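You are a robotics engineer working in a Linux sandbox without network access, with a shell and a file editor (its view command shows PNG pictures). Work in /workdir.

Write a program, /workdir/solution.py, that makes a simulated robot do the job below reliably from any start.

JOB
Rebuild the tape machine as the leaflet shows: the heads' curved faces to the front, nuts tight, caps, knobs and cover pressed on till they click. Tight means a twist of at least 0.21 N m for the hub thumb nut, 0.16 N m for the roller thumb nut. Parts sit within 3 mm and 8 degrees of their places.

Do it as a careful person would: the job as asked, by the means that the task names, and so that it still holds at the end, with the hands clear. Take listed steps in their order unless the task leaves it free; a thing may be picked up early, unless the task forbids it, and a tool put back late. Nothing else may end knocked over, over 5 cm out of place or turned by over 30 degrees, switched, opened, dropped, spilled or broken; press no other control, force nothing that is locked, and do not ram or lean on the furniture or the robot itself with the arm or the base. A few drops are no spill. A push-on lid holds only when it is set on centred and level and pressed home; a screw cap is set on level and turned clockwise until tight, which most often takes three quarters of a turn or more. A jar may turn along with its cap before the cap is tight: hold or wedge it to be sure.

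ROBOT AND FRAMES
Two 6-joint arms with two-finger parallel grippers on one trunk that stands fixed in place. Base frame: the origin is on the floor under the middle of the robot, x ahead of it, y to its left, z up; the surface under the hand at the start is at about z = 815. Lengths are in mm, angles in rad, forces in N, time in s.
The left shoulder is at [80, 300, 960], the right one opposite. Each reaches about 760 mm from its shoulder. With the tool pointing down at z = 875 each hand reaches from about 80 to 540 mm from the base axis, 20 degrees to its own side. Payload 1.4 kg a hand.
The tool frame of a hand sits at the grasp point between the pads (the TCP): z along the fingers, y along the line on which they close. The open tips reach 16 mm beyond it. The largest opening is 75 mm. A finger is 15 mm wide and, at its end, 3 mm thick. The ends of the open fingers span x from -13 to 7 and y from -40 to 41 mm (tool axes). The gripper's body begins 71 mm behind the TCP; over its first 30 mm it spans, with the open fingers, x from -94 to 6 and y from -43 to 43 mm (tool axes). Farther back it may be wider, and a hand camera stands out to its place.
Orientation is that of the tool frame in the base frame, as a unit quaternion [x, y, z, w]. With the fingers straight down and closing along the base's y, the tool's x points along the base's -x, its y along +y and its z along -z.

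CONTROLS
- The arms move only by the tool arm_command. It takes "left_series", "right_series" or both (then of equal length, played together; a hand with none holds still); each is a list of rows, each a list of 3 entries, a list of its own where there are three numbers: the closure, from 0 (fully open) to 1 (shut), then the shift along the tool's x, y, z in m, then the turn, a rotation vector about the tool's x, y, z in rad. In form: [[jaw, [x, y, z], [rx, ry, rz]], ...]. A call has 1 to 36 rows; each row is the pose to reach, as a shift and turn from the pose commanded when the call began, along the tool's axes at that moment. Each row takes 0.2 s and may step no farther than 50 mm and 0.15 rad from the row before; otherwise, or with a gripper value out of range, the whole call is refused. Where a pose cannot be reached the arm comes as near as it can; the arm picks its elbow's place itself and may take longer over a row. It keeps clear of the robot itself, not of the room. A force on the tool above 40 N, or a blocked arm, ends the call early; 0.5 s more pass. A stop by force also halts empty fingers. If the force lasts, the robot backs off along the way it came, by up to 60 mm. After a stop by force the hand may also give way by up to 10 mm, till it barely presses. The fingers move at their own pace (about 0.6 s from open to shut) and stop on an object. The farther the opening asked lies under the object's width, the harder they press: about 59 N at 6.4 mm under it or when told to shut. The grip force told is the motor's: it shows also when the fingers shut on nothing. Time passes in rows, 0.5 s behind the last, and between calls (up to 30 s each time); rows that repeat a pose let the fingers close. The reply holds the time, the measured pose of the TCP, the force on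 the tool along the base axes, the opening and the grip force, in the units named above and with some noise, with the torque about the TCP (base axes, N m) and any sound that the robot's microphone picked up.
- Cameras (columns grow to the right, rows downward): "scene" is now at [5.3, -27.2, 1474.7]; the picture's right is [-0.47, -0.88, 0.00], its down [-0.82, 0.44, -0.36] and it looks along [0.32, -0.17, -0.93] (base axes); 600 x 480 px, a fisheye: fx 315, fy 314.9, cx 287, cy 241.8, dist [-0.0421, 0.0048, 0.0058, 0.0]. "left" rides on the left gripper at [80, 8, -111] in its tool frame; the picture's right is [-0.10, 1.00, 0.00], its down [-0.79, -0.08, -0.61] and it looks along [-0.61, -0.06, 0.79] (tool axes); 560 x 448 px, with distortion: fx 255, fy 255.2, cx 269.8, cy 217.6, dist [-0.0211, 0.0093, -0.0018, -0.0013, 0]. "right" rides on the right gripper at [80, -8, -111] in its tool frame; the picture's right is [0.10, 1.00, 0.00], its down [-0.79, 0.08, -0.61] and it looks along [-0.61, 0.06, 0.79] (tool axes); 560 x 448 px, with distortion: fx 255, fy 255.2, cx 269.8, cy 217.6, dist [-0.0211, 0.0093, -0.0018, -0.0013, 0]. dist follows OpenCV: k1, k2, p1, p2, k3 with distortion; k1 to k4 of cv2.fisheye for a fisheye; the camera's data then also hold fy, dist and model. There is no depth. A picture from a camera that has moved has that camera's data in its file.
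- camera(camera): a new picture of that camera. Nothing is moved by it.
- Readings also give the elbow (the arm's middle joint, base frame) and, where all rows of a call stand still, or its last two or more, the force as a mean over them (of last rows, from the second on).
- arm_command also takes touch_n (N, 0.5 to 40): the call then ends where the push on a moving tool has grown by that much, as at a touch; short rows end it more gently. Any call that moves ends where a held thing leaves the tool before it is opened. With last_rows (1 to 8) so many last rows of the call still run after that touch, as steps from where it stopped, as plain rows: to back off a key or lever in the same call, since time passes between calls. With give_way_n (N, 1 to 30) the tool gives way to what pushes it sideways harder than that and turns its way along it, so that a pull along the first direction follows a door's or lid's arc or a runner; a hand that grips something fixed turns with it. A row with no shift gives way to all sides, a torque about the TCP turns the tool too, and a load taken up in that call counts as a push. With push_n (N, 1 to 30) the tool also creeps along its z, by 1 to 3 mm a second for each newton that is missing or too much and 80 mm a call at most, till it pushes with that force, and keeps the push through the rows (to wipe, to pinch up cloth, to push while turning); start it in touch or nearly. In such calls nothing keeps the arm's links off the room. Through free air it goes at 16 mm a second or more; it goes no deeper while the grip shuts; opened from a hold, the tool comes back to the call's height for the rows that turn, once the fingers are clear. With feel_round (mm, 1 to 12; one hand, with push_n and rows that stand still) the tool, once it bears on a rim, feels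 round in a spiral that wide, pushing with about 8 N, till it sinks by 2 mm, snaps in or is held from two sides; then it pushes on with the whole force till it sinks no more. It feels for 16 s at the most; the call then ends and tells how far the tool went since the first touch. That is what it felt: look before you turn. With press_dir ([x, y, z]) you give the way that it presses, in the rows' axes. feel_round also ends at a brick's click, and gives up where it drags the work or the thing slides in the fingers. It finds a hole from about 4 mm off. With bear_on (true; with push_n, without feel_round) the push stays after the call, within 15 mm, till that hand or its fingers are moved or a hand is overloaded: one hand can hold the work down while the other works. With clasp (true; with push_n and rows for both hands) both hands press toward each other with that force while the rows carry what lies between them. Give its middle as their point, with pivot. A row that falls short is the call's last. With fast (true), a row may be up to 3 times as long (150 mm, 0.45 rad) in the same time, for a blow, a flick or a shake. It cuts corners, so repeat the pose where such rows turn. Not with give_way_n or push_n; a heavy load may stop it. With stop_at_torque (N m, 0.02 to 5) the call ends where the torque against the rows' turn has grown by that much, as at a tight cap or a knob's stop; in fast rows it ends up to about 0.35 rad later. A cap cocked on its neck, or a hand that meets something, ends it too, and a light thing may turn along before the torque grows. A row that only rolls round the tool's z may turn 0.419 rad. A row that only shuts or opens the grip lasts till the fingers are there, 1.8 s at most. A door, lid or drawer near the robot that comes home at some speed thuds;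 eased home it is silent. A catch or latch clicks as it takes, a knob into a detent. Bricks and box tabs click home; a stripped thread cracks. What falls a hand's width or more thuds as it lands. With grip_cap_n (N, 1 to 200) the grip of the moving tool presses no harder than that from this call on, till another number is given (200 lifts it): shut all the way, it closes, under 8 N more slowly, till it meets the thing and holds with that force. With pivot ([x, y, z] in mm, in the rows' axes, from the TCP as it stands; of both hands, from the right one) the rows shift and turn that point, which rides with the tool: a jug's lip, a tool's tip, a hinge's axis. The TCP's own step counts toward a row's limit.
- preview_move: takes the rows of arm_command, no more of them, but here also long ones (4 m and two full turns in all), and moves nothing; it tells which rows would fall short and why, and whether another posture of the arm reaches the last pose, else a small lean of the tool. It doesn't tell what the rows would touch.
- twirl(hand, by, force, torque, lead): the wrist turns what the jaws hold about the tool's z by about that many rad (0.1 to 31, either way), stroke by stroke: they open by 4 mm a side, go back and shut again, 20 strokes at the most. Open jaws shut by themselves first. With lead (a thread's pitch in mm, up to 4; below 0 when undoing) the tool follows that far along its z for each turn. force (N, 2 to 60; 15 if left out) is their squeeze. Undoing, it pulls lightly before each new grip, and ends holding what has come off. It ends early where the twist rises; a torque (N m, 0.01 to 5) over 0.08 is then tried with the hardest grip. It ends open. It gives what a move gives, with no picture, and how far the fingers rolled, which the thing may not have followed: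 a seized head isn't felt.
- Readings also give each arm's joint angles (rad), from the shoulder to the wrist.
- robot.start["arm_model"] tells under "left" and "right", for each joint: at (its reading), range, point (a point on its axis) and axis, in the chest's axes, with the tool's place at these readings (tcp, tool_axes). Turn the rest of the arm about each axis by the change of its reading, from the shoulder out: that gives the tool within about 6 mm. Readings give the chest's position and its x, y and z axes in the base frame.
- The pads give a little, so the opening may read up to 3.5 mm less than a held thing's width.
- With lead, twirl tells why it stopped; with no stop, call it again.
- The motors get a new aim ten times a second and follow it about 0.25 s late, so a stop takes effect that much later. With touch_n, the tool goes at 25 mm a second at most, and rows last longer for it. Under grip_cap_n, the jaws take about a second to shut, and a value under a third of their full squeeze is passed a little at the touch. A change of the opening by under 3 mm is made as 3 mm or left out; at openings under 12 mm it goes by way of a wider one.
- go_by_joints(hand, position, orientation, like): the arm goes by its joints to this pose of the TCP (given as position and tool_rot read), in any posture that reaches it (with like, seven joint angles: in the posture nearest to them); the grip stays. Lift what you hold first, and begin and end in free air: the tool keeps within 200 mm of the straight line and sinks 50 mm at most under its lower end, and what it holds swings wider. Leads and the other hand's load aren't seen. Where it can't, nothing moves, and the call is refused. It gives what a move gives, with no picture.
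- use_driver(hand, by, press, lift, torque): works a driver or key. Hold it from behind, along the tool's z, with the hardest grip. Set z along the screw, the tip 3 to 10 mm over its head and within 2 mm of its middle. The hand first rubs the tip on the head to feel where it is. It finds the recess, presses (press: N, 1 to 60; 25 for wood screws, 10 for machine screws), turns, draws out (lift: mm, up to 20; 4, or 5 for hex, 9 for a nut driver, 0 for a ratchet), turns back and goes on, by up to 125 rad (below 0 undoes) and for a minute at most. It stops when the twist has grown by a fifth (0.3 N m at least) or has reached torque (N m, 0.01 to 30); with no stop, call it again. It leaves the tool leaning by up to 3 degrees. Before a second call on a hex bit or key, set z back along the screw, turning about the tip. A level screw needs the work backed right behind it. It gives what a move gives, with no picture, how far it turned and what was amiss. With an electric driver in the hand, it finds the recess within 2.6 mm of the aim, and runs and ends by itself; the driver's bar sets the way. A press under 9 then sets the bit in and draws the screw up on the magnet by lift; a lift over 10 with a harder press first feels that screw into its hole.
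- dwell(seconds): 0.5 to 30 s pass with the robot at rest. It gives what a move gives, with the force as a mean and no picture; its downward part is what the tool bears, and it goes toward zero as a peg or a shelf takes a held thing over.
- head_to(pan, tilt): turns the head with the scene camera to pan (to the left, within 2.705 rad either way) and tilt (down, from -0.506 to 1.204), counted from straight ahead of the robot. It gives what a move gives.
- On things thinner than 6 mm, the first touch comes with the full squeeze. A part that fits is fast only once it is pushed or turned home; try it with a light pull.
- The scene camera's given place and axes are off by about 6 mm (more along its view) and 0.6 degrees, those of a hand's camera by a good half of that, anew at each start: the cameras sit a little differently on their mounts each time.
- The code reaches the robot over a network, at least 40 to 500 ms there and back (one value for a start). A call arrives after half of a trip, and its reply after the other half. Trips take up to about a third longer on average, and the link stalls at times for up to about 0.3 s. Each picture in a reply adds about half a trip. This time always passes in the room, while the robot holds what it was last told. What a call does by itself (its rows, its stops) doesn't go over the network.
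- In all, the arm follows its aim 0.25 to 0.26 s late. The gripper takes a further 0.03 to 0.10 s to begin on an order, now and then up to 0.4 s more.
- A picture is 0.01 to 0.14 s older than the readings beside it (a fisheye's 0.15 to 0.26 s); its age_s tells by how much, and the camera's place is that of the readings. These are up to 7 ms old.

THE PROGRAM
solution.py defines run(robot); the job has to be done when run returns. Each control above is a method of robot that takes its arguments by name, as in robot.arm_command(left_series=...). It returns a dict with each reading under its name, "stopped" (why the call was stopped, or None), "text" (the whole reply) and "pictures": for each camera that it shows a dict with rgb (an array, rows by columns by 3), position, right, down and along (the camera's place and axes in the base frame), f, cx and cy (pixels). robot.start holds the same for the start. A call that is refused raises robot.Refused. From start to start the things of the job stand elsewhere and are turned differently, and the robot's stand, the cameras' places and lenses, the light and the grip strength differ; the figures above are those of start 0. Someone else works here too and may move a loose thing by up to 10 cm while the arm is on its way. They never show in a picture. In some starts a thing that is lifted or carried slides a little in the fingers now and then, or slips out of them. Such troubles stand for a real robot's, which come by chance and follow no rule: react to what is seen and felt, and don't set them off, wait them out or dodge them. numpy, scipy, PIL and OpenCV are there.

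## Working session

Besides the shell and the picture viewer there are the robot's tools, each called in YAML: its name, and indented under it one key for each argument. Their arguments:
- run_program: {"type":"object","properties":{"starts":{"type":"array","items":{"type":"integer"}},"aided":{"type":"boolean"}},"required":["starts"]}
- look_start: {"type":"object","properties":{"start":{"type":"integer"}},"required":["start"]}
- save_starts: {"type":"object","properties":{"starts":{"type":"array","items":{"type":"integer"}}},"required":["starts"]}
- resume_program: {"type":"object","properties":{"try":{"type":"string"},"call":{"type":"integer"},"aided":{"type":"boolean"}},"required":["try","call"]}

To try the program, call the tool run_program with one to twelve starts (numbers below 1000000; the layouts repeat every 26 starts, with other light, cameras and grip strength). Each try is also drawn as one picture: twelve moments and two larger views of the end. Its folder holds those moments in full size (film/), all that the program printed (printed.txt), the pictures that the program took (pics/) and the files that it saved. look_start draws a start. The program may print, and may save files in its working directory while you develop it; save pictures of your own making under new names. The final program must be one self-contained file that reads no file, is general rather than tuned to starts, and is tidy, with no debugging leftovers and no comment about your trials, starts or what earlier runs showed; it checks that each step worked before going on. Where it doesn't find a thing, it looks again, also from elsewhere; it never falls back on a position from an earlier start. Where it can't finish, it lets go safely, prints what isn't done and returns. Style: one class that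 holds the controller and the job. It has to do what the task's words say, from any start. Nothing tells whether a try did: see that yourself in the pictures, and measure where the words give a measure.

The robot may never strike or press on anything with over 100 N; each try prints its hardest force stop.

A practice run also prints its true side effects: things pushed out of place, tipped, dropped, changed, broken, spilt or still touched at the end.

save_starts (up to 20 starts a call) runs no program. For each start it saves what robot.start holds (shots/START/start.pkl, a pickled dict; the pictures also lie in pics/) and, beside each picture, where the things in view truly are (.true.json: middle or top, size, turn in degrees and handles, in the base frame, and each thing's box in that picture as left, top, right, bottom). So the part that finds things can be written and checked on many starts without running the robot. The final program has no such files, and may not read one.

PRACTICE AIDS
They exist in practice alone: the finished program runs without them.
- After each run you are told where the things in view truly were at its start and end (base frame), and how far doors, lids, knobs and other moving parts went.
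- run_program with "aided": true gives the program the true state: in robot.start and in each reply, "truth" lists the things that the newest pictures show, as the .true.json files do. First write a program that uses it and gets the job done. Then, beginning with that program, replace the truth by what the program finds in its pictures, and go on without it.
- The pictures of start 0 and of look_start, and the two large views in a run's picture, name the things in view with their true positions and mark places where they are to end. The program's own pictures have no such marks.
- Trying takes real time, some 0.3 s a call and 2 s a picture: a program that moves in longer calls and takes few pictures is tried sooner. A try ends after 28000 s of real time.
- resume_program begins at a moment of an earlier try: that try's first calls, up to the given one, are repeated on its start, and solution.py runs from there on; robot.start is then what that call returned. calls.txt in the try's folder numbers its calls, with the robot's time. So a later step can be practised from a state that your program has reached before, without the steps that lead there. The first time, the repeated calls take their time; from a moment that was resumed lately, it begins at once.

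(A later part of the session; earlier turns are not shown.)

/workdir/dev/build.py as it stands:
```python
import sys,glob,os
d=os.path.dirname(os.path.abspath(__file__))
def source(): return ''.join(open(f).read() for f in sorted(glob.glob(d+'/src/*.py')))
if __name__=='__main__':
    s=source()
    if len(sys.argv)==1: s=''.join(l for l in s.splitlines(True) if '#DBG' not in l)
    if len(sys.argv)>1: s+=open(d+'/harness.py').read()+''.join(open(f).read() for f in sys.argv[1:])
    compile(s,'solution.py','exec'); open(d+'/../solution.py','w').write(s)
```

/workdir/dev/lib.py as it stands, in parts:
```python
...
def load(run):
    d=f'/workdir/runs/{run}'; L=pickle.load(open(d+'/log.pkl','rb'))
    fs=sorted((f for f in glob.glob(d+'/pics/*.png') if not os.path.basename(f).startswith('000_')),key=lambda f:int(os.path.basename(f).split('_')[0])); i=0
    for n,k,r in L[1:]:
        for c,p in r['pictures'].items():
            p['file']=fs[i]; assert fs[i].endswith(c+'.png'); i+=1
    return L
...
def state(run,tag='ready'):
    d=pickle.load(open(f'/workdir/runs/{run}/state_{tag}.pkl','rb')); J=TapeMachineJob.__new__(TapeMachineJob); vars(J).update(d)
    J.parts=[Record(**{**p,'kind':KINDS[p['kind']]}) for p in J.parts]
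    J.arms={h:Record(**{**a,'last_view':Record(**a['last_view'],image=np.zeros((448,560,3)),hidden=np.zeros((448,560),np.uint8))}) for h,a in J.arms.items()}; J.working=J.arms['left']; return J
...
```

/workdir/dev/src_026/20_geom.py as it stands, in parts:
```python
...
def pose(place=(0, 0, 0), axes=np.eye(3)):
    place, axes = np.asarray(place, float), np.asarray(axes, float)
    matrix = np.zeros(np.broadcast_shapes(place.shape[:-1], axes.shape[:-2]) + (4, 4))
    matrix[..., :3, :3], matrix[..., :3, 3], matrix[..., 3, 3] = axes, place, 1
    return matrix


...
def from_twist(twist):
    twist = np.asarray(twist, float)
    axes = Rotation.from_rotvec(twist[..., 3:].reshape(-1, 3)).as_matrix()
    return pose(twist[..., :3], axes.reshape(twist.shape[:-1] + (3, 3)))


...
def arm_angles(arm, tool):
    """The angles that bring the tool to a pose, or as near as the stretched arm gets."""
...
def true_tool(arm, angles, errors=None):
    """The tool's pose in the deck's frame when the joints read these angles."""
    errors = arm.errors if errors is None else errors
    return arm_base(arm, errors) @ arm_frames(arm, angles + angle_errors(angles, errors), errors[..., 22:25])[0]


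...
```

```bash
cd /workdir/dev; cat src/75_rake.py; cat harness.py; cat f.sh ed.py
```

```text
    # ------------------------------------------------------------------------------------------------- awkward parts
    # Some parts stand where no hand can grip them: far behind the deck, or in the gap before it.  They are pushed into
    # the open with the head cover, held by one end, before anything is fitted.

    def awkwardness(self, kind, places):
        """How far places on the table are from the open ground beside the deck, where a hand has room and reach."""
        behind_tabs = (places[:, 0] > DECK_HALF[0]) * np.clip((150 - np.abs(places[:, 1])) / 15, 0, 1)
        return (np.maximum(DECK_HALF[1] + 75 - np.abs(places[:, 1]), 0) + 2 * np.maximum(self.reaches(places).min(0) - 630, 0)
                + np.maximum(220 - carried(self.deck, places)[:, 0], 0) + 6 * behind_tabs * np.maximum(146 + kind.radius - places[:, 0], 0))

    def rake_holds(self):
        """Each hand with each hold that it could have on the rake, and what a push is worth after getting that hold."""
        options = [(arm, inverse(arm.load.in_hand), 1.0) for arm in self.arms.values() if arm.load]
        return options + [(arm, rake_hold(pitch), 0.7 if arm.load else 0.6 if pitch == RAKE_PITCHES[0] else 0.45)
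                          for arm in self.arms.values() for pitch in RAKE_PITCHES]

    def best_push(self, part):
        """The straight push with the head cover that helps a part most, or None."""
        kind, cover, best = part.kind, self.loose_parts(COVER)[0], Record(score=0.0, arm=None)
        solids = [solid for solid in self.solids(without=part) if solid not in part_solids(COVER, cover.pose)]
        stances, costs = rake_stances(kind)
        lengths = np.arange(0, 301, 15.0)
        for turn in about(2, HEADINGS):
            way = turn[:, 0]
            places = part.pose[:3, 3] + np.outer(lengths, way)
            gaps = distances(places + 2 * UP, [solid for solid in solids if solid[7] > TABLE], 60) - (kind.box or [kind.radius])[0]
            free = (gaps > min(gaps[0], 6) - 1.5) & self.on_table(places, 25)
            gains = self.awkwardness(kind, places[:1]) - self.awkwardness(kind, places) - 0.2 * lengths
            gains = gains[:np.argmin(np.r_[True, free[1:], False])]
            for arm, hold, worth in self.rake_holds():
                load = carried(inverse(hold), part_hull(COVER))
                starts = pose(places[0] - way * (kind.radius + RAKE_LEAD), turn) @ stances @ hold
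                alive, least = np.flatnonzero(worth * gains.max() / (1 + 0.12 * costs) > best.score), np.full(len(starts), 7.0)
                for i, move in [(0, height * UP) for height in (0, 30, 60)] + [(i, way * (lengths[i] + RAKE_LEAD)) for i in range(1, len(gains))]:
                    angles = angles_for(arm, pose(move) @ starts[alive])
                    angles, alive = (a[joint_room(arm, angles) > 0.02] for a in (angles, alive))
                    if len(alive):
                        near = solids + part_solids(kind, part.pose) * (i == 0)
                        least[alive] = np.minimum(least[alive], self.clearance(arm, angles, RAKE_WIDTH, near, load, 7))
                        alive = alive[least[alive] > 1]
                    if not len(alive):
                        break
                    scores = worth * (gains[i] - 8) / (1 + 0.12 * costs[alive] + 0.03 * (7 - least[alive]) ** 2)
                    if scores.max() > best.score:
                        j = alive[np.argmax(scores)]
                        best = Record(score=scores.max(), arm=arm, hold=hold, ready=worth == 1, way=way, length=min(lengths[i], 135),
                                      frame=starts[j] @ inverse(hold), gap=least[j])
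        return best if best.arm else None

    def rake_costs(self, arm, frames, solids, pitch=RAKE_PITCHES[0]):
        """What it costs a hand to take the cover, lying at each of some poses, by the one end and by the other."""
        tools = (frames[:, None] @ pose(axes=about(2, [0, np.pi])) @ rake_hold(pitch)).reshape(-1, 4, 4)
        return self.rate(arm, tools, np.tile(35 * UP, (len(tools), 1)), RAKE_WIDTH + 14, solids).reshape(-1, 2)

    def take_rake(self, arm):
        """Make one move toward having the head cover in a hand, held by its end."""
        cover = self.loose_parts(COVER)[0]
        if cover.in_hand is not None:
            self.stow(next(other for other in self.arms.values() if other.load), raker=arm)
            return
        costs = self.rake_costs(arm, cover.pose[None], self.solids(without=cover))[0]
        say('== rake',arm.hand,self.robot.t,len(self.robot.log),cover.pose[:3,3].round(),costs.min()) #DBG
        if costs.min() > 9 + 4 * cover.moves:
            self.set_aside(cover, raker=arm)
            return
        cover.pose = cover.pose @ pose(axes=about(2, np.pi * np.argmin(costs)))
        pick = Record(arm=arm, hold=rake_hold(RAKE_PITCHES[0]), out=35 * UP, width=RAKE_WIDTH, opening=RAKE_WIDTH + 14,
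                      blind=False, shift=0, square=True)
        if self.approach(cover, pick):
            self.pick_up(cover, pick)

    def angle_rake(self, arm, pitch):
        """Change the cover's angle in the fingers: stand its end on something and swing the hand round the loosened grip."""
        cover, solids = arm.load, self.solids()

        def swing(stands):
            holds = inverse(cover.in_hand)
            turns = np.linspace(0, pitch_of(holds) - pitch, 6)
            return stands[..., None, :, :] @ holds @ pose(PAD, about(1, turns)) @ pose(-PAD)

        upright = pose(axes=about(2, HEADINGS[::2]) @ about(0, np.pi / 2)) @ pose((0, COVER.box[1], -COVER.height / 2))
        stands = (pose(self.free_spots(28, solids, self.tool(arm)[:3, 3], count=30)[:, None]) @ upright).reshape(-1, 4, 4)
        tools = swing(stands)[:, ::5].reshape(-1, 4, 4)
        costs = self.rate(arm, tools, np.tile(20 * UP, (len(tools), 1)), arm.opening, solids).reshape(-1, 2).sum(1)
        stand = stands[np.argmin(costs)]
        say('== angle',arm.hand,self.robot.t,len(self.robot.log),pitch_of(inverse(cover.in_hand)).round(2),pitch,stand[:3,3].round(),costs.min()) #DBG
        if costs.min() == np.inf:
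            raise Trouble("there is no room to stand the head cover on its end")
        self.use(arm)
        self.travel(arm, raised(stand @ inverse(cover.in_hand), 14))
        self.measure_held(self.look(arm), cover)
        tools = swing(stand)
        self.shift(arm, raised(tools[0], -PECK_DEPTH), 8)
        try:
            self.follow(arm, angles_for(arm, arm.bias @ raised(tools, -PECK_DEPTH - 4)), 12, grip_cap_n=10)
        finally:
            self.set_jaw(arm, 0, grip_cap_n=200)
        say('  swung',(self.tool(arm)-tools[-1])[:3,3],arm.force,arm.opening,self.check(cover)) #DBG
        cover.in_hand = inverse(tools[-1]) @ stand
        self.move_straight(arm, raised(self.aimed(arm), 45), 12)
        self.measure_held(self.look(arm), cover)

    def push_part(self, part, push):
        """Let the rake down behind a part, push that along the table, and look where it has got to."""
        arm, cover, planned = push.arm, push.arm.load, part.pose
        self.use(arm)
        self.travel(arm, raised(push.frame @ push.hold, 35))
        view = self.look(arm)
        self.measure_held(view, cover)
        self.observe(view)
        start = pose((part.pose - planned)[:3, 3]) @ push.frame @ inverse(cover.in_hand)
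        if part not in self.parts or np.linalg.norm((start - push.frame @ push.hold)[:3, 3]) > 4 + push.gap:
            return
        self.settle(arm, raised(start, 30), 1.5)
        self.shift(arm, start, 10)
        if self.distance_to(arm, start) > 4:
            self.shift(arm, start, 10)
        say('  lowered',(start-self.tool(arm))[:3,3],arm.force) #DBG
        lowered = self.distance_to(arm, start) < 7
        for length in np.linspace(0, push.length + RAKE_LEAD, 2 + int(push.length / 40)) if lowered else ():
            self.shift(arm, pose(push.way * length) @ start, 10)
            part.pose = pose(push.way * max(length - RAKE_LEAD, 0)) @ planned
            say('  pushed',length,(pose(push.way*length)@start-self.tool(arm))[:3,3],arm.force) #DBG
            if self.distance_to(arm, pose(push.way * length) @ start) > 10:
                break
        self.move_straight(arm, pose(12 * UP - 5 * lowered * push.way) @ self.relaxed(arm), 10, wait=False)
        part.sharpness = 0.0
        view = self.look_at(part, arm)
        self.measure_held(view, cover)
        self.observe(view)
        say('  now',part in self.parts,part.kind.name,part.pose[:2,3].round(),self.check(part)) #DBG
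        if not lowered:
            raise Trouble(f"the head cover did not come down behind the {part.kind.name}")

    def stow(self, arm, **options):
        """Stand the held part in a waiting place."""
        part = arm.load
        if pitch_of(inverse(part.in_hand)) < RAKE_PITCHES[0] - 0.1 and part.kind is COVER:
            self.angle_rake(arm, RAKE_PITCHES[0])
        frames, onward = self.waiting_places(part, pose(SEATS[part.kind.name][0]), **options)
        self.use(arm)
        self.put_down(arm, self.best_put(arm, inverse(part.in_hand), arm.width, frames, part.kind.height + 10, self.solids(), onward).frame)

    def set_aside(self, part, **options):
        """Move a part to a waiting place."""
        picks = self.picks(part.kind, part.pose, self.solids(without=part))
        plan = self.relay_move(part, picks, pose(SEATS[part.kind.name][0]), **options)
        say('== aside',part.kind.name,self.robot.t,len(self.robot.log),part.pose[:2,3].round(),plan.pick and (plan.pick.arm.hand,round(plan.pick.cost,1),round(plan.cost,1),plan.frame[:3,3])) #DBG
        if plan.pick is None:
            raise Trouble(f"no hand can take hold of the {part.kind.name}")
        if self.approach(part, plan.pick):
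            self.pick_up(part, plan.pick)
            self.put_down(plan.pick.arm, plan.frame)

    def bring_out(self, part):
        """Make one move toward having an awkward part in the open."""
        holder = next((arm for arm in self.arms.values() if arm.load), None)
        if part.sharpness < 0.6:
            self.observe(self.look_at(part))
            part.sharpness = max(part.sharpness, 0.6)
            return
        if not holder and part.failures < 2 and self.picks(part.kind, part.pose, self.solids(without=part), 14):
            self.set_aside(part, panel=False)
            return
        push = part.kind is not COVER and self.loose_parts(COVER) and self.best_push(part)
        say('== push',part.kind.name,self.robot.t,len(self.robot.log),part.pose[:2,3].round(),push and (push.arm.hand,pitch_of(push.hold).round(2),push.ready,push.way[:2],push.length,round(push.score),push.gap.round(1),push.frame[:3,1].round(2))) #DBG
        if push and push.ready:
            self.push_part(part, push)
        elif push and push.arm is holder:
            self.angle_rake(holder, pitch_of(push.hold))
        elif push:
            self.take_rake(push.arm)
        else:
            part.failures += 1
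            neighbours = [other for other in self.loose_parts(*KINDS.values()) if other is not part and other.handy
                          and other.in_hand is None and np.linalg.norm((other.pose - part.pose)[:3, 3]) < 130]
            if neighbours and part.failures > 1:
                if holder:
                    self.stow(holder, panel=False)
                self.set_aside(min(neighbours, key=lambda other: np.linalg.norm((other.pose - part.pose)[:3, 3])), panel=False)

    def clear_awkward_parts(self):
        """Bring every part that no hand could take well at its turn into the open."""
        for _ in range(60):
            parts = [part for part in self.loose_parts(*KINDS.values()) if not part.handy and part.in_hand is None and part.failures < 5]
            for part in parts:
                part.handy = bool(self.picks(part.kind, part.pose, self.solids_at_turn(part), HANDY_COST))
            part = min((part for part in parts if not part.handy), key=lambda part: part.failures, default=None)
            try:
                if part:
                    self.bring_out(part)
                elif any(len(self.loose_parts(kind)) < self.wanted(kind) for kind in KINDS.values()):
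                    self.take_stock(*KINDS.values())
                else:
                    break
            except Trouble as trouble:
                say('  TROUBLE',self.robot.t,trouble) #DBG
                if not part:
                    break
                part.failures += 1
                self.recover(trouble, keep=COVER)
        self.recover(None, panel=False)

# ===== practice harness (not part of the final program) =====
import pickle, time, traceback
np.set_printoptions(precision=2, suppress=True, linewidth=200)
LIMIT=1900
class TimeUp(BaseException): pass
class Logged:
    def __init__(s, robot):
        s.r, s.start, s.Refused, s.log, s.t = robot, robot.start, robot.Refused, [], 0
        s.real={}; s.t0=time.time(); s.add('start', {}, robot.start)
    def add(s, n, k, r):
        r = dict(r); r['pictures'] = {c: {**p, 'rgb': None} for c, p in r.get('pictures', {}).items()}
        s.t = r.get('time', s.t); s.last = r
        s.log.append((n, k, r))
    def __getattr__(s, n):
        def f(**k):
            t=time.time(); r = getattr(s.r, n)(**k); s.real[n]=s.real.get(n,0)+time.time()-t; s.add(n, k, r)
            if s.t>LIMIT: raise TimeUp()
            return r
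        return f
    def save(s):
        pickle.dump(s.log, open('log.pkl', 'wb')); pickle.dump(_views, open('views.pkl', 'wb'))
_out = []; _views = {}
def _recorded(method):
    def f(J, *a, **k):
        v = method(J, *a, **k); arm = v.arm; v.call = len(J.robot.log) - 1
        _views[v.call] = dict({k: x for k, x in vars(v).items() if k not in ('image', 'hidden', 'arm', 'fit', 'tones')}, hand=arm and arm.hand,
            opening=arm and arm.opening, load=arm and arm.load and (arm.load.kind.name, arm.load.in_hand), deck=J.deck,
            parts=[(p.kind.name, p.pose.copy(), p.seated) for p in J.parts if p.in_hand is None and p.kind])
        return v
    return f
TapeMachineJob.look = _recorded(TapeMachineJob.look)
TapeMachineJob.look_with_head = _recorded(TapeMachineJob.look_with_head)
def dump(J,tag):
    plain=lambda r:{k:v for k,v in vars(r).items()}
    d={k:v for k,v in vars(J).items() if k in('fixtures','table','deck','spots','sharpness')}
    d['parts']=[{**plain(p),'kind':p.kind.name} for p in J.parts]
    d['arms']={h:{**plain(a),'load':None,'viewpoints':None,'last_view':{k:v for k,v in vars(a.last_view).items() if k in('focal','centre','fisheye','distortion','pose')}} for h,a in J.arms.items()}
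    pickle.dump(d,open(f'state_{tag}.pkl','wb'))
def say(*a):
    _out.append(' '.join(str(x) for x in a))
def run(robot):
    lg = Logged(robot)
    try:
        experiment(lg)
    except TimeUp: say('TIME UP'); print('time up')
    except Exception:
        say(traceback.format_exc()); print(traceback.format_exc()[-400:])
    finally:
        say('REAL',round(time.time()-lg.t0),{k:round(v) for k,v in lg.real.items()},'cpu',round(time.process_time()),'sim',lg.t); lg.save(); open('out.txt', 'w').write('\n'.join(_out) + '\n')
#!/bin/bash
grep -v -E "${2:-settle|measure| down| grip}" $1 | sed -E 's/np.float64//g; s/array//g; s/([0-9]\.[0-9]{2})[0-9]+/\1/g; s/[()]//g; s/\[ /[/g; s/ \]/]/g' | tr -s ' ' | cut -c1-${3:-150}
"""tiny edit helpers: from ed import *"""
import os
def _f(f): return f if os.path.exists(f) else f'/workdir/dev/src/{f}.py'
def sub(f,a,b,n=1):
    f=_f(f); s=open(f).read(); assert s.count(a)>=1,('missing',f,a[:60]); assert n==0 or s.count(a)==n,('count',s.count(a),a[:60]); open(f,'w').write(s.replace(a,b))
def span(f,a,z,b):
    f=_f(f); s=open(f).read(); i=s.index(a); j=s.index(z,i+1) if z else len(s); open(f,'w').write(s[:i]+b+s[j:])
```

```bash
cd /workdir/dev; ./f.sh ../runs/027_start9/out.txt 'settle|measure| grip|pushed' 170 | head -70
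```

```text
READY 68.3 9 MISS reel table[167 -43]; MISS guide roller[149 33]
 search ['guide roller', 'reel table'] 0 1931
== push guide roller 103.5 32 [149. 34.] 'left', -0.62, False, [0., 1.], 45.0, 15, 1.7, [0. , 0.35, 0.94]
== rake left 103.5 32 [-127. -354. -75.] inf
== aside head cover 103.5 32 [-127. -354.] None
 TROUBLE 103.5 no hand can take hold of the head cover
== push reel table 118.0 36 [165. -43.] 'right', -0.62, False, [0.26, -0.97], 75.0, 35, 1.8, [-0.03, 0.12, 0.99]
== rake right 118.0 36 [-127. -354. -75.] 1.76
 down [-0.58 -1.09 -1.36]
== push reel table 152.4 46 [165. -43.] 'right', -0.62, True, [0.26, -0.97], 75.0, 58, 1.8, [-0.03, 0.12, 0.99]
 held 47 True [1.1 -0.1 -0.7] [-0. -0.4 1. -0.3] 50 74 
 lowered [-7.59 -2.61 -14.05] [6.3 3.7 3.6]
 held 52 True [0.3 0.2 -1.6] [-0. 1. -0.3 -0.] 62 74 
 now True reel table [164. -42.] T[3. -1. 0.] 0
 TROUBLE 176.1 the head cover did not come down behind the reel table
== push reel table 180.1 55 [164. -42.] 'right', -0.61, True, [0.13, -0.99], 45.0, 59, 4.8, [0.15, -0.33, 0.93]
 held 56 False [-0. -0.3 3.3] [ 0.1 -13.2 -0.2 0.2] 79 100 
 lowered [4.28 0.93 -3.91] [-0.1 1.1 1.7]
 held 66 True [0.3 -0.1 0.1] [-0. -0.2 -0.3 0.] 77 100 
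 now True reel table [168. -85.] T[4. -1. 0.] 0
== push reel table 213.6 67 [168. -85.] 'right', -0.75, True, [0.38, -0.92], 90.0, 42, 4.0, [-0.01, -0.26, 0.97]
 held 68 True [-0.2 0.2 -0.1] [-0. 0.2 0.3 -0.] 73 100 
 lowered [0.57 -0.57 0.33] [0.4 0.3 1.6]
 held 78 False [-0.5 -0.4 1.4] [0.3 1.5 -0.8 0.8] 55 74 
 now True reel table [204. -164.] T[-1. 0. 0.] 0
== push guide roller 245.4 79 [152. 37.] 'left', -0.62, False, [0.13, 0.99], 135, 103, 2.9, [0.03, 0.24, 0.97]
== angle right 245.4 79 -0.73 -0.62 [106. -146. 54.] 1.50
 held 80 True [0.3 0.4 -0.2] [-0.1 1.1 0.8 -0.1] 61 74 
 swung [8.08 1.76 -0.79] [1.2 0.7 1.7] 40.3 T[229. 216. 113.] 95
 held 85 True [0.2 0. -1.8] [-0.1 -0.5 -0.1 -1.2] 67 74 
 held 87 True [-0.1 0.1 -0.7] [-0.1 -1. 0.7 -0.5] 64 74 
== push guide roller 273.0 90 [152. 37.] 'left', -0.62, False, [0.13, 0.99], 135, 103, 2.9, [0.03, 0.24, 0.97]
== rake left 273.0 90 [11. 78. 0.] 1.34
 down [-0.87 1.12 -3.18]
== push guide roller 296.7 97 [152. 37.] 'left', -0.62, True, [0.13, 0.99], 135, 169, 2.8, [0.03, 0.24, 0.97]
 held 98 False [0.5 0.1 -0.] [0. -0.4 0.1 0.] 51 74 
 lowered [-0.55 -1.49 2.29] [-2.1 0.2 -1.]
 held 110 False [-0. -0.2 0.3] [0.1 0.7 -0.2 0.2] 67 74 
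 now True guide roller [170. 174.] T[-0. -4. 0.] 0
== push guide roller 333.8 111 [170. 174.] 'left', -0.62, True, [0., 1.], 105.0, 103, 7.0, [0.11, 0. , 0.99]
 held 112 False [-0.2 0.2 0.3] [-0. -0.2 0. 0.2] 56 74 
 lowered [0.77 -0.62 2.84] [-1. 0.5 -0.1]
 held 123 False [0.2 -0.2 -0.] [0.1 1. 0. -0.] 72 74 
 now True guide roller [170. 281.] T[-0. -4. 0.] 0
== push reel table 384.3 128 [202. -164.] 'right', -0.62, False, [-0.87, -0.5], 45.0, 48, 7.0, [-0.19, -0.11, 0.98]
== push reel table 403.4 134 [202. -164.] 'right', -0.62, False, [-0.87, -0.5], 45.0, 48, 7.0, [-0.19, -0.11, 0.98]
== push reel table 408.5 137 [202. -164.] 'right', -0.62, False, [-0.87, -0.5], 45.0, 48, 7.0, [-0.19, -0.11, 0.98]
== push reel table 413.5 140 [202. -164.] 'right', -0.62, False, [-0.87, -0.5], 45.0, 48, 7.0, [-0.19, -0.11, 0.98]
 held 146 False [-2.2 0.6 1.4] [-1.4 18.6 0.1 0.1] 69 74 
END 445.4 ['reel table', [202.0, -164.0]]
REAL 795 {'arm_command': 362, 'head_to': 5, 'dwell': 3, 'camera': 48} cpu 98 sim 445.4
```

```bash
cd /workdir/dev; cat t61.py lib.py | head -90; cat world.py; ls ../runs/027_start9 ../runs/027_start9/pics | head -20; du -sh ../runs; df -h /workdir | tail -1
```

```text
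from lib import *
import sys
run=sys.argv[1]; V=run_views(run); ims=[]
for c in map(int,sys.argv[2:]):
    im=V[c].image[::-1,::-1].copy() if V[c].hand else V[c].image.copy(); im=np.ascontiguousarray(im.astype(np.uint8)); cv2.putText(im,str(c),(2,14),0,.5,(255,255,0),1); ims.append(im)
save('m.png',grid(ims,min(len(ims),3) if len(ims)!=4 else 2))
"""offline: the program's code, plus replay of logged runs"""
import build,pickle,glob,json,os
def say(*a): pass
exec(compile(build.source(),'src','exec'))
np.set_printoptions(precision=2,suppress=True,linewidth=200)
def save(n,rgb): cv2.imwrite(n,np.ascontiguousarray(np.clip(rgb,0,255).astype(np.uint8)[...,::-1]))
def load(run):
    d=f'/workdir/runs/{run}'; L=pickle.load(open(d+'/log.pkl','rb'))
    fs=sorted((f for f in glob.glob(d+'/pics/*.png') if not os.path.basename(f).startswith('000_')),key=lambda f:int(os.path.basename(f).split('_')[0])); i=0
    for n,k,r in L[1:]:
        for c,p in r['pictures'].items():
            p['file']=fs[i]; assert fs[i].endswith(c+'.png'); i+=1
    return L
def rgb(p): return cv2.imread(p['file'])[...,::-1]
class Refused(Exception): pass
class Replay:
    Refused=Refused
    def __init__(s,run): s.L=load(run); s.start=s.L[0][2]; s.i=0; s.t=0; s.log=[]
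    def __getattr__(s,n):
        def f(**k):
            s.i+=1
            if s.i>=len(s.L): raise EOFError
            m,kk,r=s.L[s.i]
            if m!=n: raise EOFError(f'diverged at {s.i}: {m} vs {n}')
            s.t=r.get('time',s.t); s.last=r
            return {**r,'pictures':{c:{**p,'rgb':rgb(p)} for c,p in r['pictures'].items()}}
        return f
def grid(ims,cols):
    H=max(i.shape[0] for i in ims);W=max(i.shape[1] for i in ims)
    M=np.zeros((-(-len(ims)//cols)*H,cols*W,3),np.uint8)
    for k,i in enumerate(ims): M[k//cols*H:k//cols*H+i.shape[0],k%cols*W:k%cols*W+i.shape[1]]=np.clip(i,0,255)
    return M
def cached(n):
    C=pickle.load(open(f'/workdir/dev/cache/{n}.pkl','rb'))
    C['views']=[Record(**{**w,'image':w['image'].astype(np.float32),'hidden':w['hidden'].astype(np.uint8)}) for w in C['views']]
    C['arms']={h:Record(**a) for h,a in C['arms'].items()}
    return Record(**C)
def crop(v,p,half_mm,size=200,rot=None):
    """crop round a 3D point"""
    c=project(v,np.array([p],float))[0]; dist=np.linalg.norm(v.pose[:3,3]-p); s=half_mm/dist*v.focal[0]/(size/2)
    if rot is None: rot=not v.fisheye
    g=(np.arange(size)-size/2+.5)*s*(-1 if rot else 1)
    m=np.stack(np.broadcast_arrays(c[0]+g[None],c[1]+g[:,None]),-1).astype(np.float32)
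    im=cv2.remap(v.image,m[...,0],m[...,1],cv2.INTER_CUBIC)
    return im,(lambda q:(project(v,q)-c)/s*(-1 if rot else 1)+size/2-.5)
def run_views(run):
    L=load(run); V={}
    for i,w in pickle.load(open(f'/workdir/runs/{run}/views.pkl','rb')).items():
        v=Record(**w); p,=L[i][2]['pictures'].values(); v.image=rgb(p).astype(np.float32); v.truth=L[i][2].get('truth'); v.arm=None
        v.hidden=outlines(v,[carried(v.tool,b) for b in gripper_bodies(v.opening)],3) if v.hand else np.zeros(v.image.shape[:2],np.uint8); V[i]=v
    return V
def overlay(v,kind,F,half=None,size=200,label='',more=()):
    im,f=crop(v,F[:3,3]+kind.height/2*UP,half or kind.radius*1.3+8,size); im=np.ascontiguousarray(np.clip(im,0,255).astype(np.uint8))
    for G,col in ((F,(255,0,255)),*((G,(0,255,0)) for G in more)):
        for p in f(carried(G,part_edges(kind,(inverse(G)@v.pose)[:3,3])[:,:3])): cv2.circle(im,(int(round(p[0])),int(round(p[1]))),0,col,1)
    cv2.putText(im,str(label),(2,11),0,.38,(255,255,0),1); return im
def state(run,tag='ready'):
    d=pickle.load(open(f'/workdir/runs/{run}/state_{tag}.pkl','rb')); J=TapeMachineJob.__new__(TapeMachineJob); vars(J).update(d)
    J.parts=[Record(**{**p,'kind':KINDS[p['kind']]}) for p in J.parts]
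    J.arms={h:Record(**{**a,'last_view':Record(**a['last_view'],image=np.zeros((448,560,3)),hidden=np.zeros((448,560),np.uint8))}) for h,a in J.arms.items()}; J.working=J.arms['left']; return J
def job_at(run,v,tag='ready'):
    J=state(run,tag); J.parts=[]
    for n,F,s in v.parts:
        p=new_part(KINDS[n],F); p.seated=s; p.sharpness=0.4; J.parts.append(p)
    J.blockers=lambda view:[s for s in J.fixtures if s[7]>TABLE]+[s for p in J.parts if p.pose[2,3]>TABLE+30 for s in part_solids(p.kind,p.pose)]
    return J
"""a job that knows the true layout, without any robot motion"""
import fake,lib
from fake import *
lib.say=fake.say=lambda *a:None
def world(n):
    F=Fake(n); J=TapeMachineJob(F); J.deck=F.deck; J.fixtures=list(F.fix); J.table=block(140,0,355,670,TABLE-100,TABLE)
    if n in(24,25): J.fixtures+=state(f'024_start{n}').fixtures[-7:]
    for a in J.arms.values(): a.base=inverse(J.deck); a.angles=J.parking_angles(a); a.aim=arm_frames(a,a.angles)[0]
    J.parts=[new_part(p.kind,p.pose) for p in F.parts]; J.spots=plan_grid((-200,-600),(400,600),20,TABLE).reshape(-1,3); J.sharpness=np.ones(len(J.spots)); J.working=J.arms['left']
    return J
../runs/027_start9:
calls.txt
film
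film.png
log.pkl
out.txt
pics
printed.txt
solution.py
state_ready.pkl
views.pkl

../runs/027_start9/pics:
000_left.json
000_left.png
000_right.json
000_right.png
000_scene.json
000_scene.png
006_scene.json
1.4G	../runs
/dev/vda        252G  3.4G   78G   5% /
```

```bash
cd /workdir/dev; export OMP_NUM_THREADS=1; cat > t77.py <<'E'
from lib import *
import sys
run=sys.argv[1]; L=load(run); J=state(run)
for i in range(int(sys.argv[2]),int(sys.argv[3])):
    n,k,r=L[i]; h='left' if 'left_series' in k or k.get('camera')=='left' else 'right'
    a=J.arms[h]; rd=pose(r[h+'_position'],Rotation.from_quat(r[h+'_tool_rot']).as_matrix()) if h+'_position' in r else None
    if rd is None: print(i,n); continue
    T=true_tool(a,arm_angles(a,rd)); print(i,n,h,len(k.get(h+'_series',[])),T[:3,3].round(),'z',T[:3,2].round(2),np.round(r[h+'_contact_force']),r[h+'_gripper_width'],(r['stopped'] or '')[:50])
E
python3 t77.py 027_start9 122 150; cat ../runs/027_start9/film/../printed.txt | head; python3 t61.py 027_start9 123 146
```

```text
122 arm_command left 20 [225. 279.  89.] z [ 0.7   0.2  -0.68] [11. -2.  1.] 40.3 
123 camera
124 arm_command left 22 [-431.  571.  183.] z [-0.01  0.01 -1.  ] [1. 3. 2.] 40.3 
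125 arm_command right 22 [  79. -349.  118.] z [ 0.35 -0.32 -0.88] [-9. -1. -2.] 75.0 
126 arm_command right 8 [127. -75.  71.] z [ 0.58 -0.18 -0.8 ] [12.  6. -0.] 75.0 
127 camera
128 arm_command right 22 [-314. -580.  171.] z [-0.04 -0.16 -0.99] [-1.  0.  0.] 75.0 
129 arm_command right 8 [-443. -519.  176.] z [-0.03  0.01 -1.  ] [ 0. -4.  2.] 75.0 
130 arm_command left 22 [-86. 175.  72.] z [ 0.12  0.55 -0.83] [-7.  8. -0.] 40.3 
131 arm_command left 7 [-86. 109.  32.] z [ 0.09  0.47 -0.88] [-0. -2.  0.] 40.9 stopped in row 5 (left hand): the force on the too
132 arm_command left 1 [-86. 109.  32.] z [ 0.09  0.48 -0.87] [-0. -1.  1.] 40.9 
133 arm_command right 1 [-443. -519.  176.] z [-0.03  0.01 -1.  ] [ 1. -1.  0.] 75.0 
134 arm_command left 9 [-85. 118.  33.] z [ 0.11  0.53 -0.84] [ 1. -2.  0.] 40.9 stopped in row 7 (left hand): the force on the too
135 arm_command left 1 [-85. 118.  33.] z [ 0.11  0.53 -0.84] [-1. -0.  0.] 40.9 
136 arm_command right 1 [-443. -519.  176.] z [-0.03  0.01 -1.  ] [ 0. -1.  0.] 75.0 
137 arm_command left 9 [-86. 106.  32.] z [ 0.1   0.47 -0.88] [-6.  6.  1.] 41.2 stopped in row 8 (left hand): the force on the too
138 arm_command left 1 [-85. 107.  33.] z [ 0.1   0.48 -0.87] [-2.  1.  0.] 41.2 
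139 arm_command right 1 [-443. -519.  176.] z [-0.03  0.01 -1.  ] [-1. -0. -0.] 75.0 
140 arm_command left 9 [-85. 115.  32.] z [ 0.09  0.5  -0.86] [ 7. -6. -1.] 41.2 stopped in row 8 (left hand): the force on the too
141 arm_command left 1 [-85. 115.  32.] z [ 0.09  0.5  -0.86] [ 1. -1.  1.] 41.2 
142 arm_command right 1 [-443. -519.  176.] z [-0.03  0.01 -1.  ] [ 1. -1.  1.] 75.0 
143 arm_command left 1 [-85. 115.  32.] z [ 0.09  0.5  -0.86] [-0. -0.  1.] 41.2 
144 arm_command left 25 [-120.  398.   63.] z [-0.02 -0.36 -0.93] [-6. -3. -1.] 41.2 
145 arm_command left 10 [-134.  476.  -22.] z [ 0.28 -0.47 -0.84] [ 1.  3. -1.] 41.2 
146 camera
147 arm_command left 7 [-135.  474.  -40.] z [ 0.23 -0.4  -0.89] [-1.  2.  5.] 41.2 
148 arm_command left 10 [-130.  477.    2.] z [ 0.22 -0.39 -0.89] [ 1.  1. -1.] 50.2 
149 arm_command right 1 [-443. -519.  176.] z [-0.03  0.01 -1.  ] [ 1.  0. -0.] 75.0 
[('reel table', [202.0, -164.0])]
```

```bash
cd /workdir/dev; export OMP_NUM_THREADS=1; cat > t78.py <<'E'
from lib import *
L=load('027_start9'); J=state('027_start9'); a=J.arms['left']
for i in (131,134): print(L[i][2]['text'][:700])
i=131; r=L[i-1][2]; rd=pose(r['left_position'],Rotation.from_quat(r['left_tool_rot']).as_matrix())
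for row in L[i][1]['left_series']:
    A=rd@from_twist(np.r_[np.array(row[1])*1000,row[2]]); an=arm_angles(a,A); print(true_tool(a,an)[:3,3].round(),an.round(2))
print(a.limits.round(2))
E
python3 t78.py; ls ../runs/027_start9/film
```

```text
time: 401.4
left_position: [435.5, 78.7, 846.3]
left_tool_rot: [0.667, 0.704, 0.209, -0.13]
left_contact_force: [-0.1, -1.5, 0.3]
left_moment: [-0.08, 0.07, 0.07]
left_gripper_width: 40.9
left_grip_force: 57.9
left_joint angles: [0.75, 1.183, 0.0, 0.693, 1.541, 1.99, -0.709]
left_elbow: [253.9, 119.9, 1060.0]
right_position: [89.5, -548.0, 995.2]
right_tool_rot: [0.661, 0.75, -0.001, -0.004]
right_contact_force: [-0.3, -0.3, -0.4]
right_moment: [-0.03, 0.02, -0.02]
right_gripper_width: 75.0
right_grip_force: 0.0
right_joint angles: [-1.447, 0.087, 0.0, 1.676, 1.384, 1.578, 0.0]
right_elbow: [64.9, -343.0, 1222.9]
left joints allow a turn about the tool's z of: [1.222, 0.0]
chest position: [0
time: 406.4
left_position: [436.5, 87.8, 847.1]
left_tool_rot: [0.676, 0.682, 0.235, -0.15]
left_contact_force: [0.9, -1.6, 0.2]
left_moment: [-0.16, -0.01, 0.08]
left_gripper_width: 40.9
left_grip_force: 57.8
left_joint angles: [0.752, 1.183, 0.0, 0.728, 1.546, 2.049, -0.731]
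left_elbow: [253.1, 118.9, 1060.0]
right_position: [89.4, -548.0, 995.2]
right_tool_rot: [0.662, 0.749, -0.001, -0.004]
right_contact_force: [0.0, -0.2, 0.3]
right_moment: [-0.04, 0.0, 0.0]
right_gripper_width: 75.0
right_grip_force: 0.0
right_joint angles: [-1.447, 0.087, 0.0, 1.676, 1.384, 1.578, 0.0]
right_elbow: [64.9, -343.0, 1222.9]
left joints allow a turn about the tool's z of: [1.222, 0.0]
chest position: [0.1
[-96. 139.  65.] [-0.76  0.97  0.79 -1.47  0.55 -0.73]
[-94. 125.  48.] [-0.76  1.11  0.59 -1.36  0.5  -0.73]
[-79. 116.  35.] [-0.75  1.19  0.45 -1.36  0.47 -0.73]
[-68. 109.  26.] [-0.74  1.25  0.35 -1.35  0.46 -0.73]
[-61. 105.  19.] [-0.73  1.3   0.27 -1.35  0.44 -0.73]
[-58. 103.  15.] [-0.72  1.32  0.23 -1.35  0.43 -0.73]
[-56. 103.  13.] [-0.72  1.33  0.21 -1.34  0.43 -0.73]
[[-3.02 -1.54  0.25 -4.44 -1.54 -2.06]
 [ 2.58  2.06  2.81 -1.37  1.54  2.06]]
00_0s.png
01_14s.png
02_39s.png
03_68s.png
04_113s.png
05_149s.png
06_187s.png
07_226s.png
08_268s.png
09_341s.png
10_402s.png
11_446s.png
```

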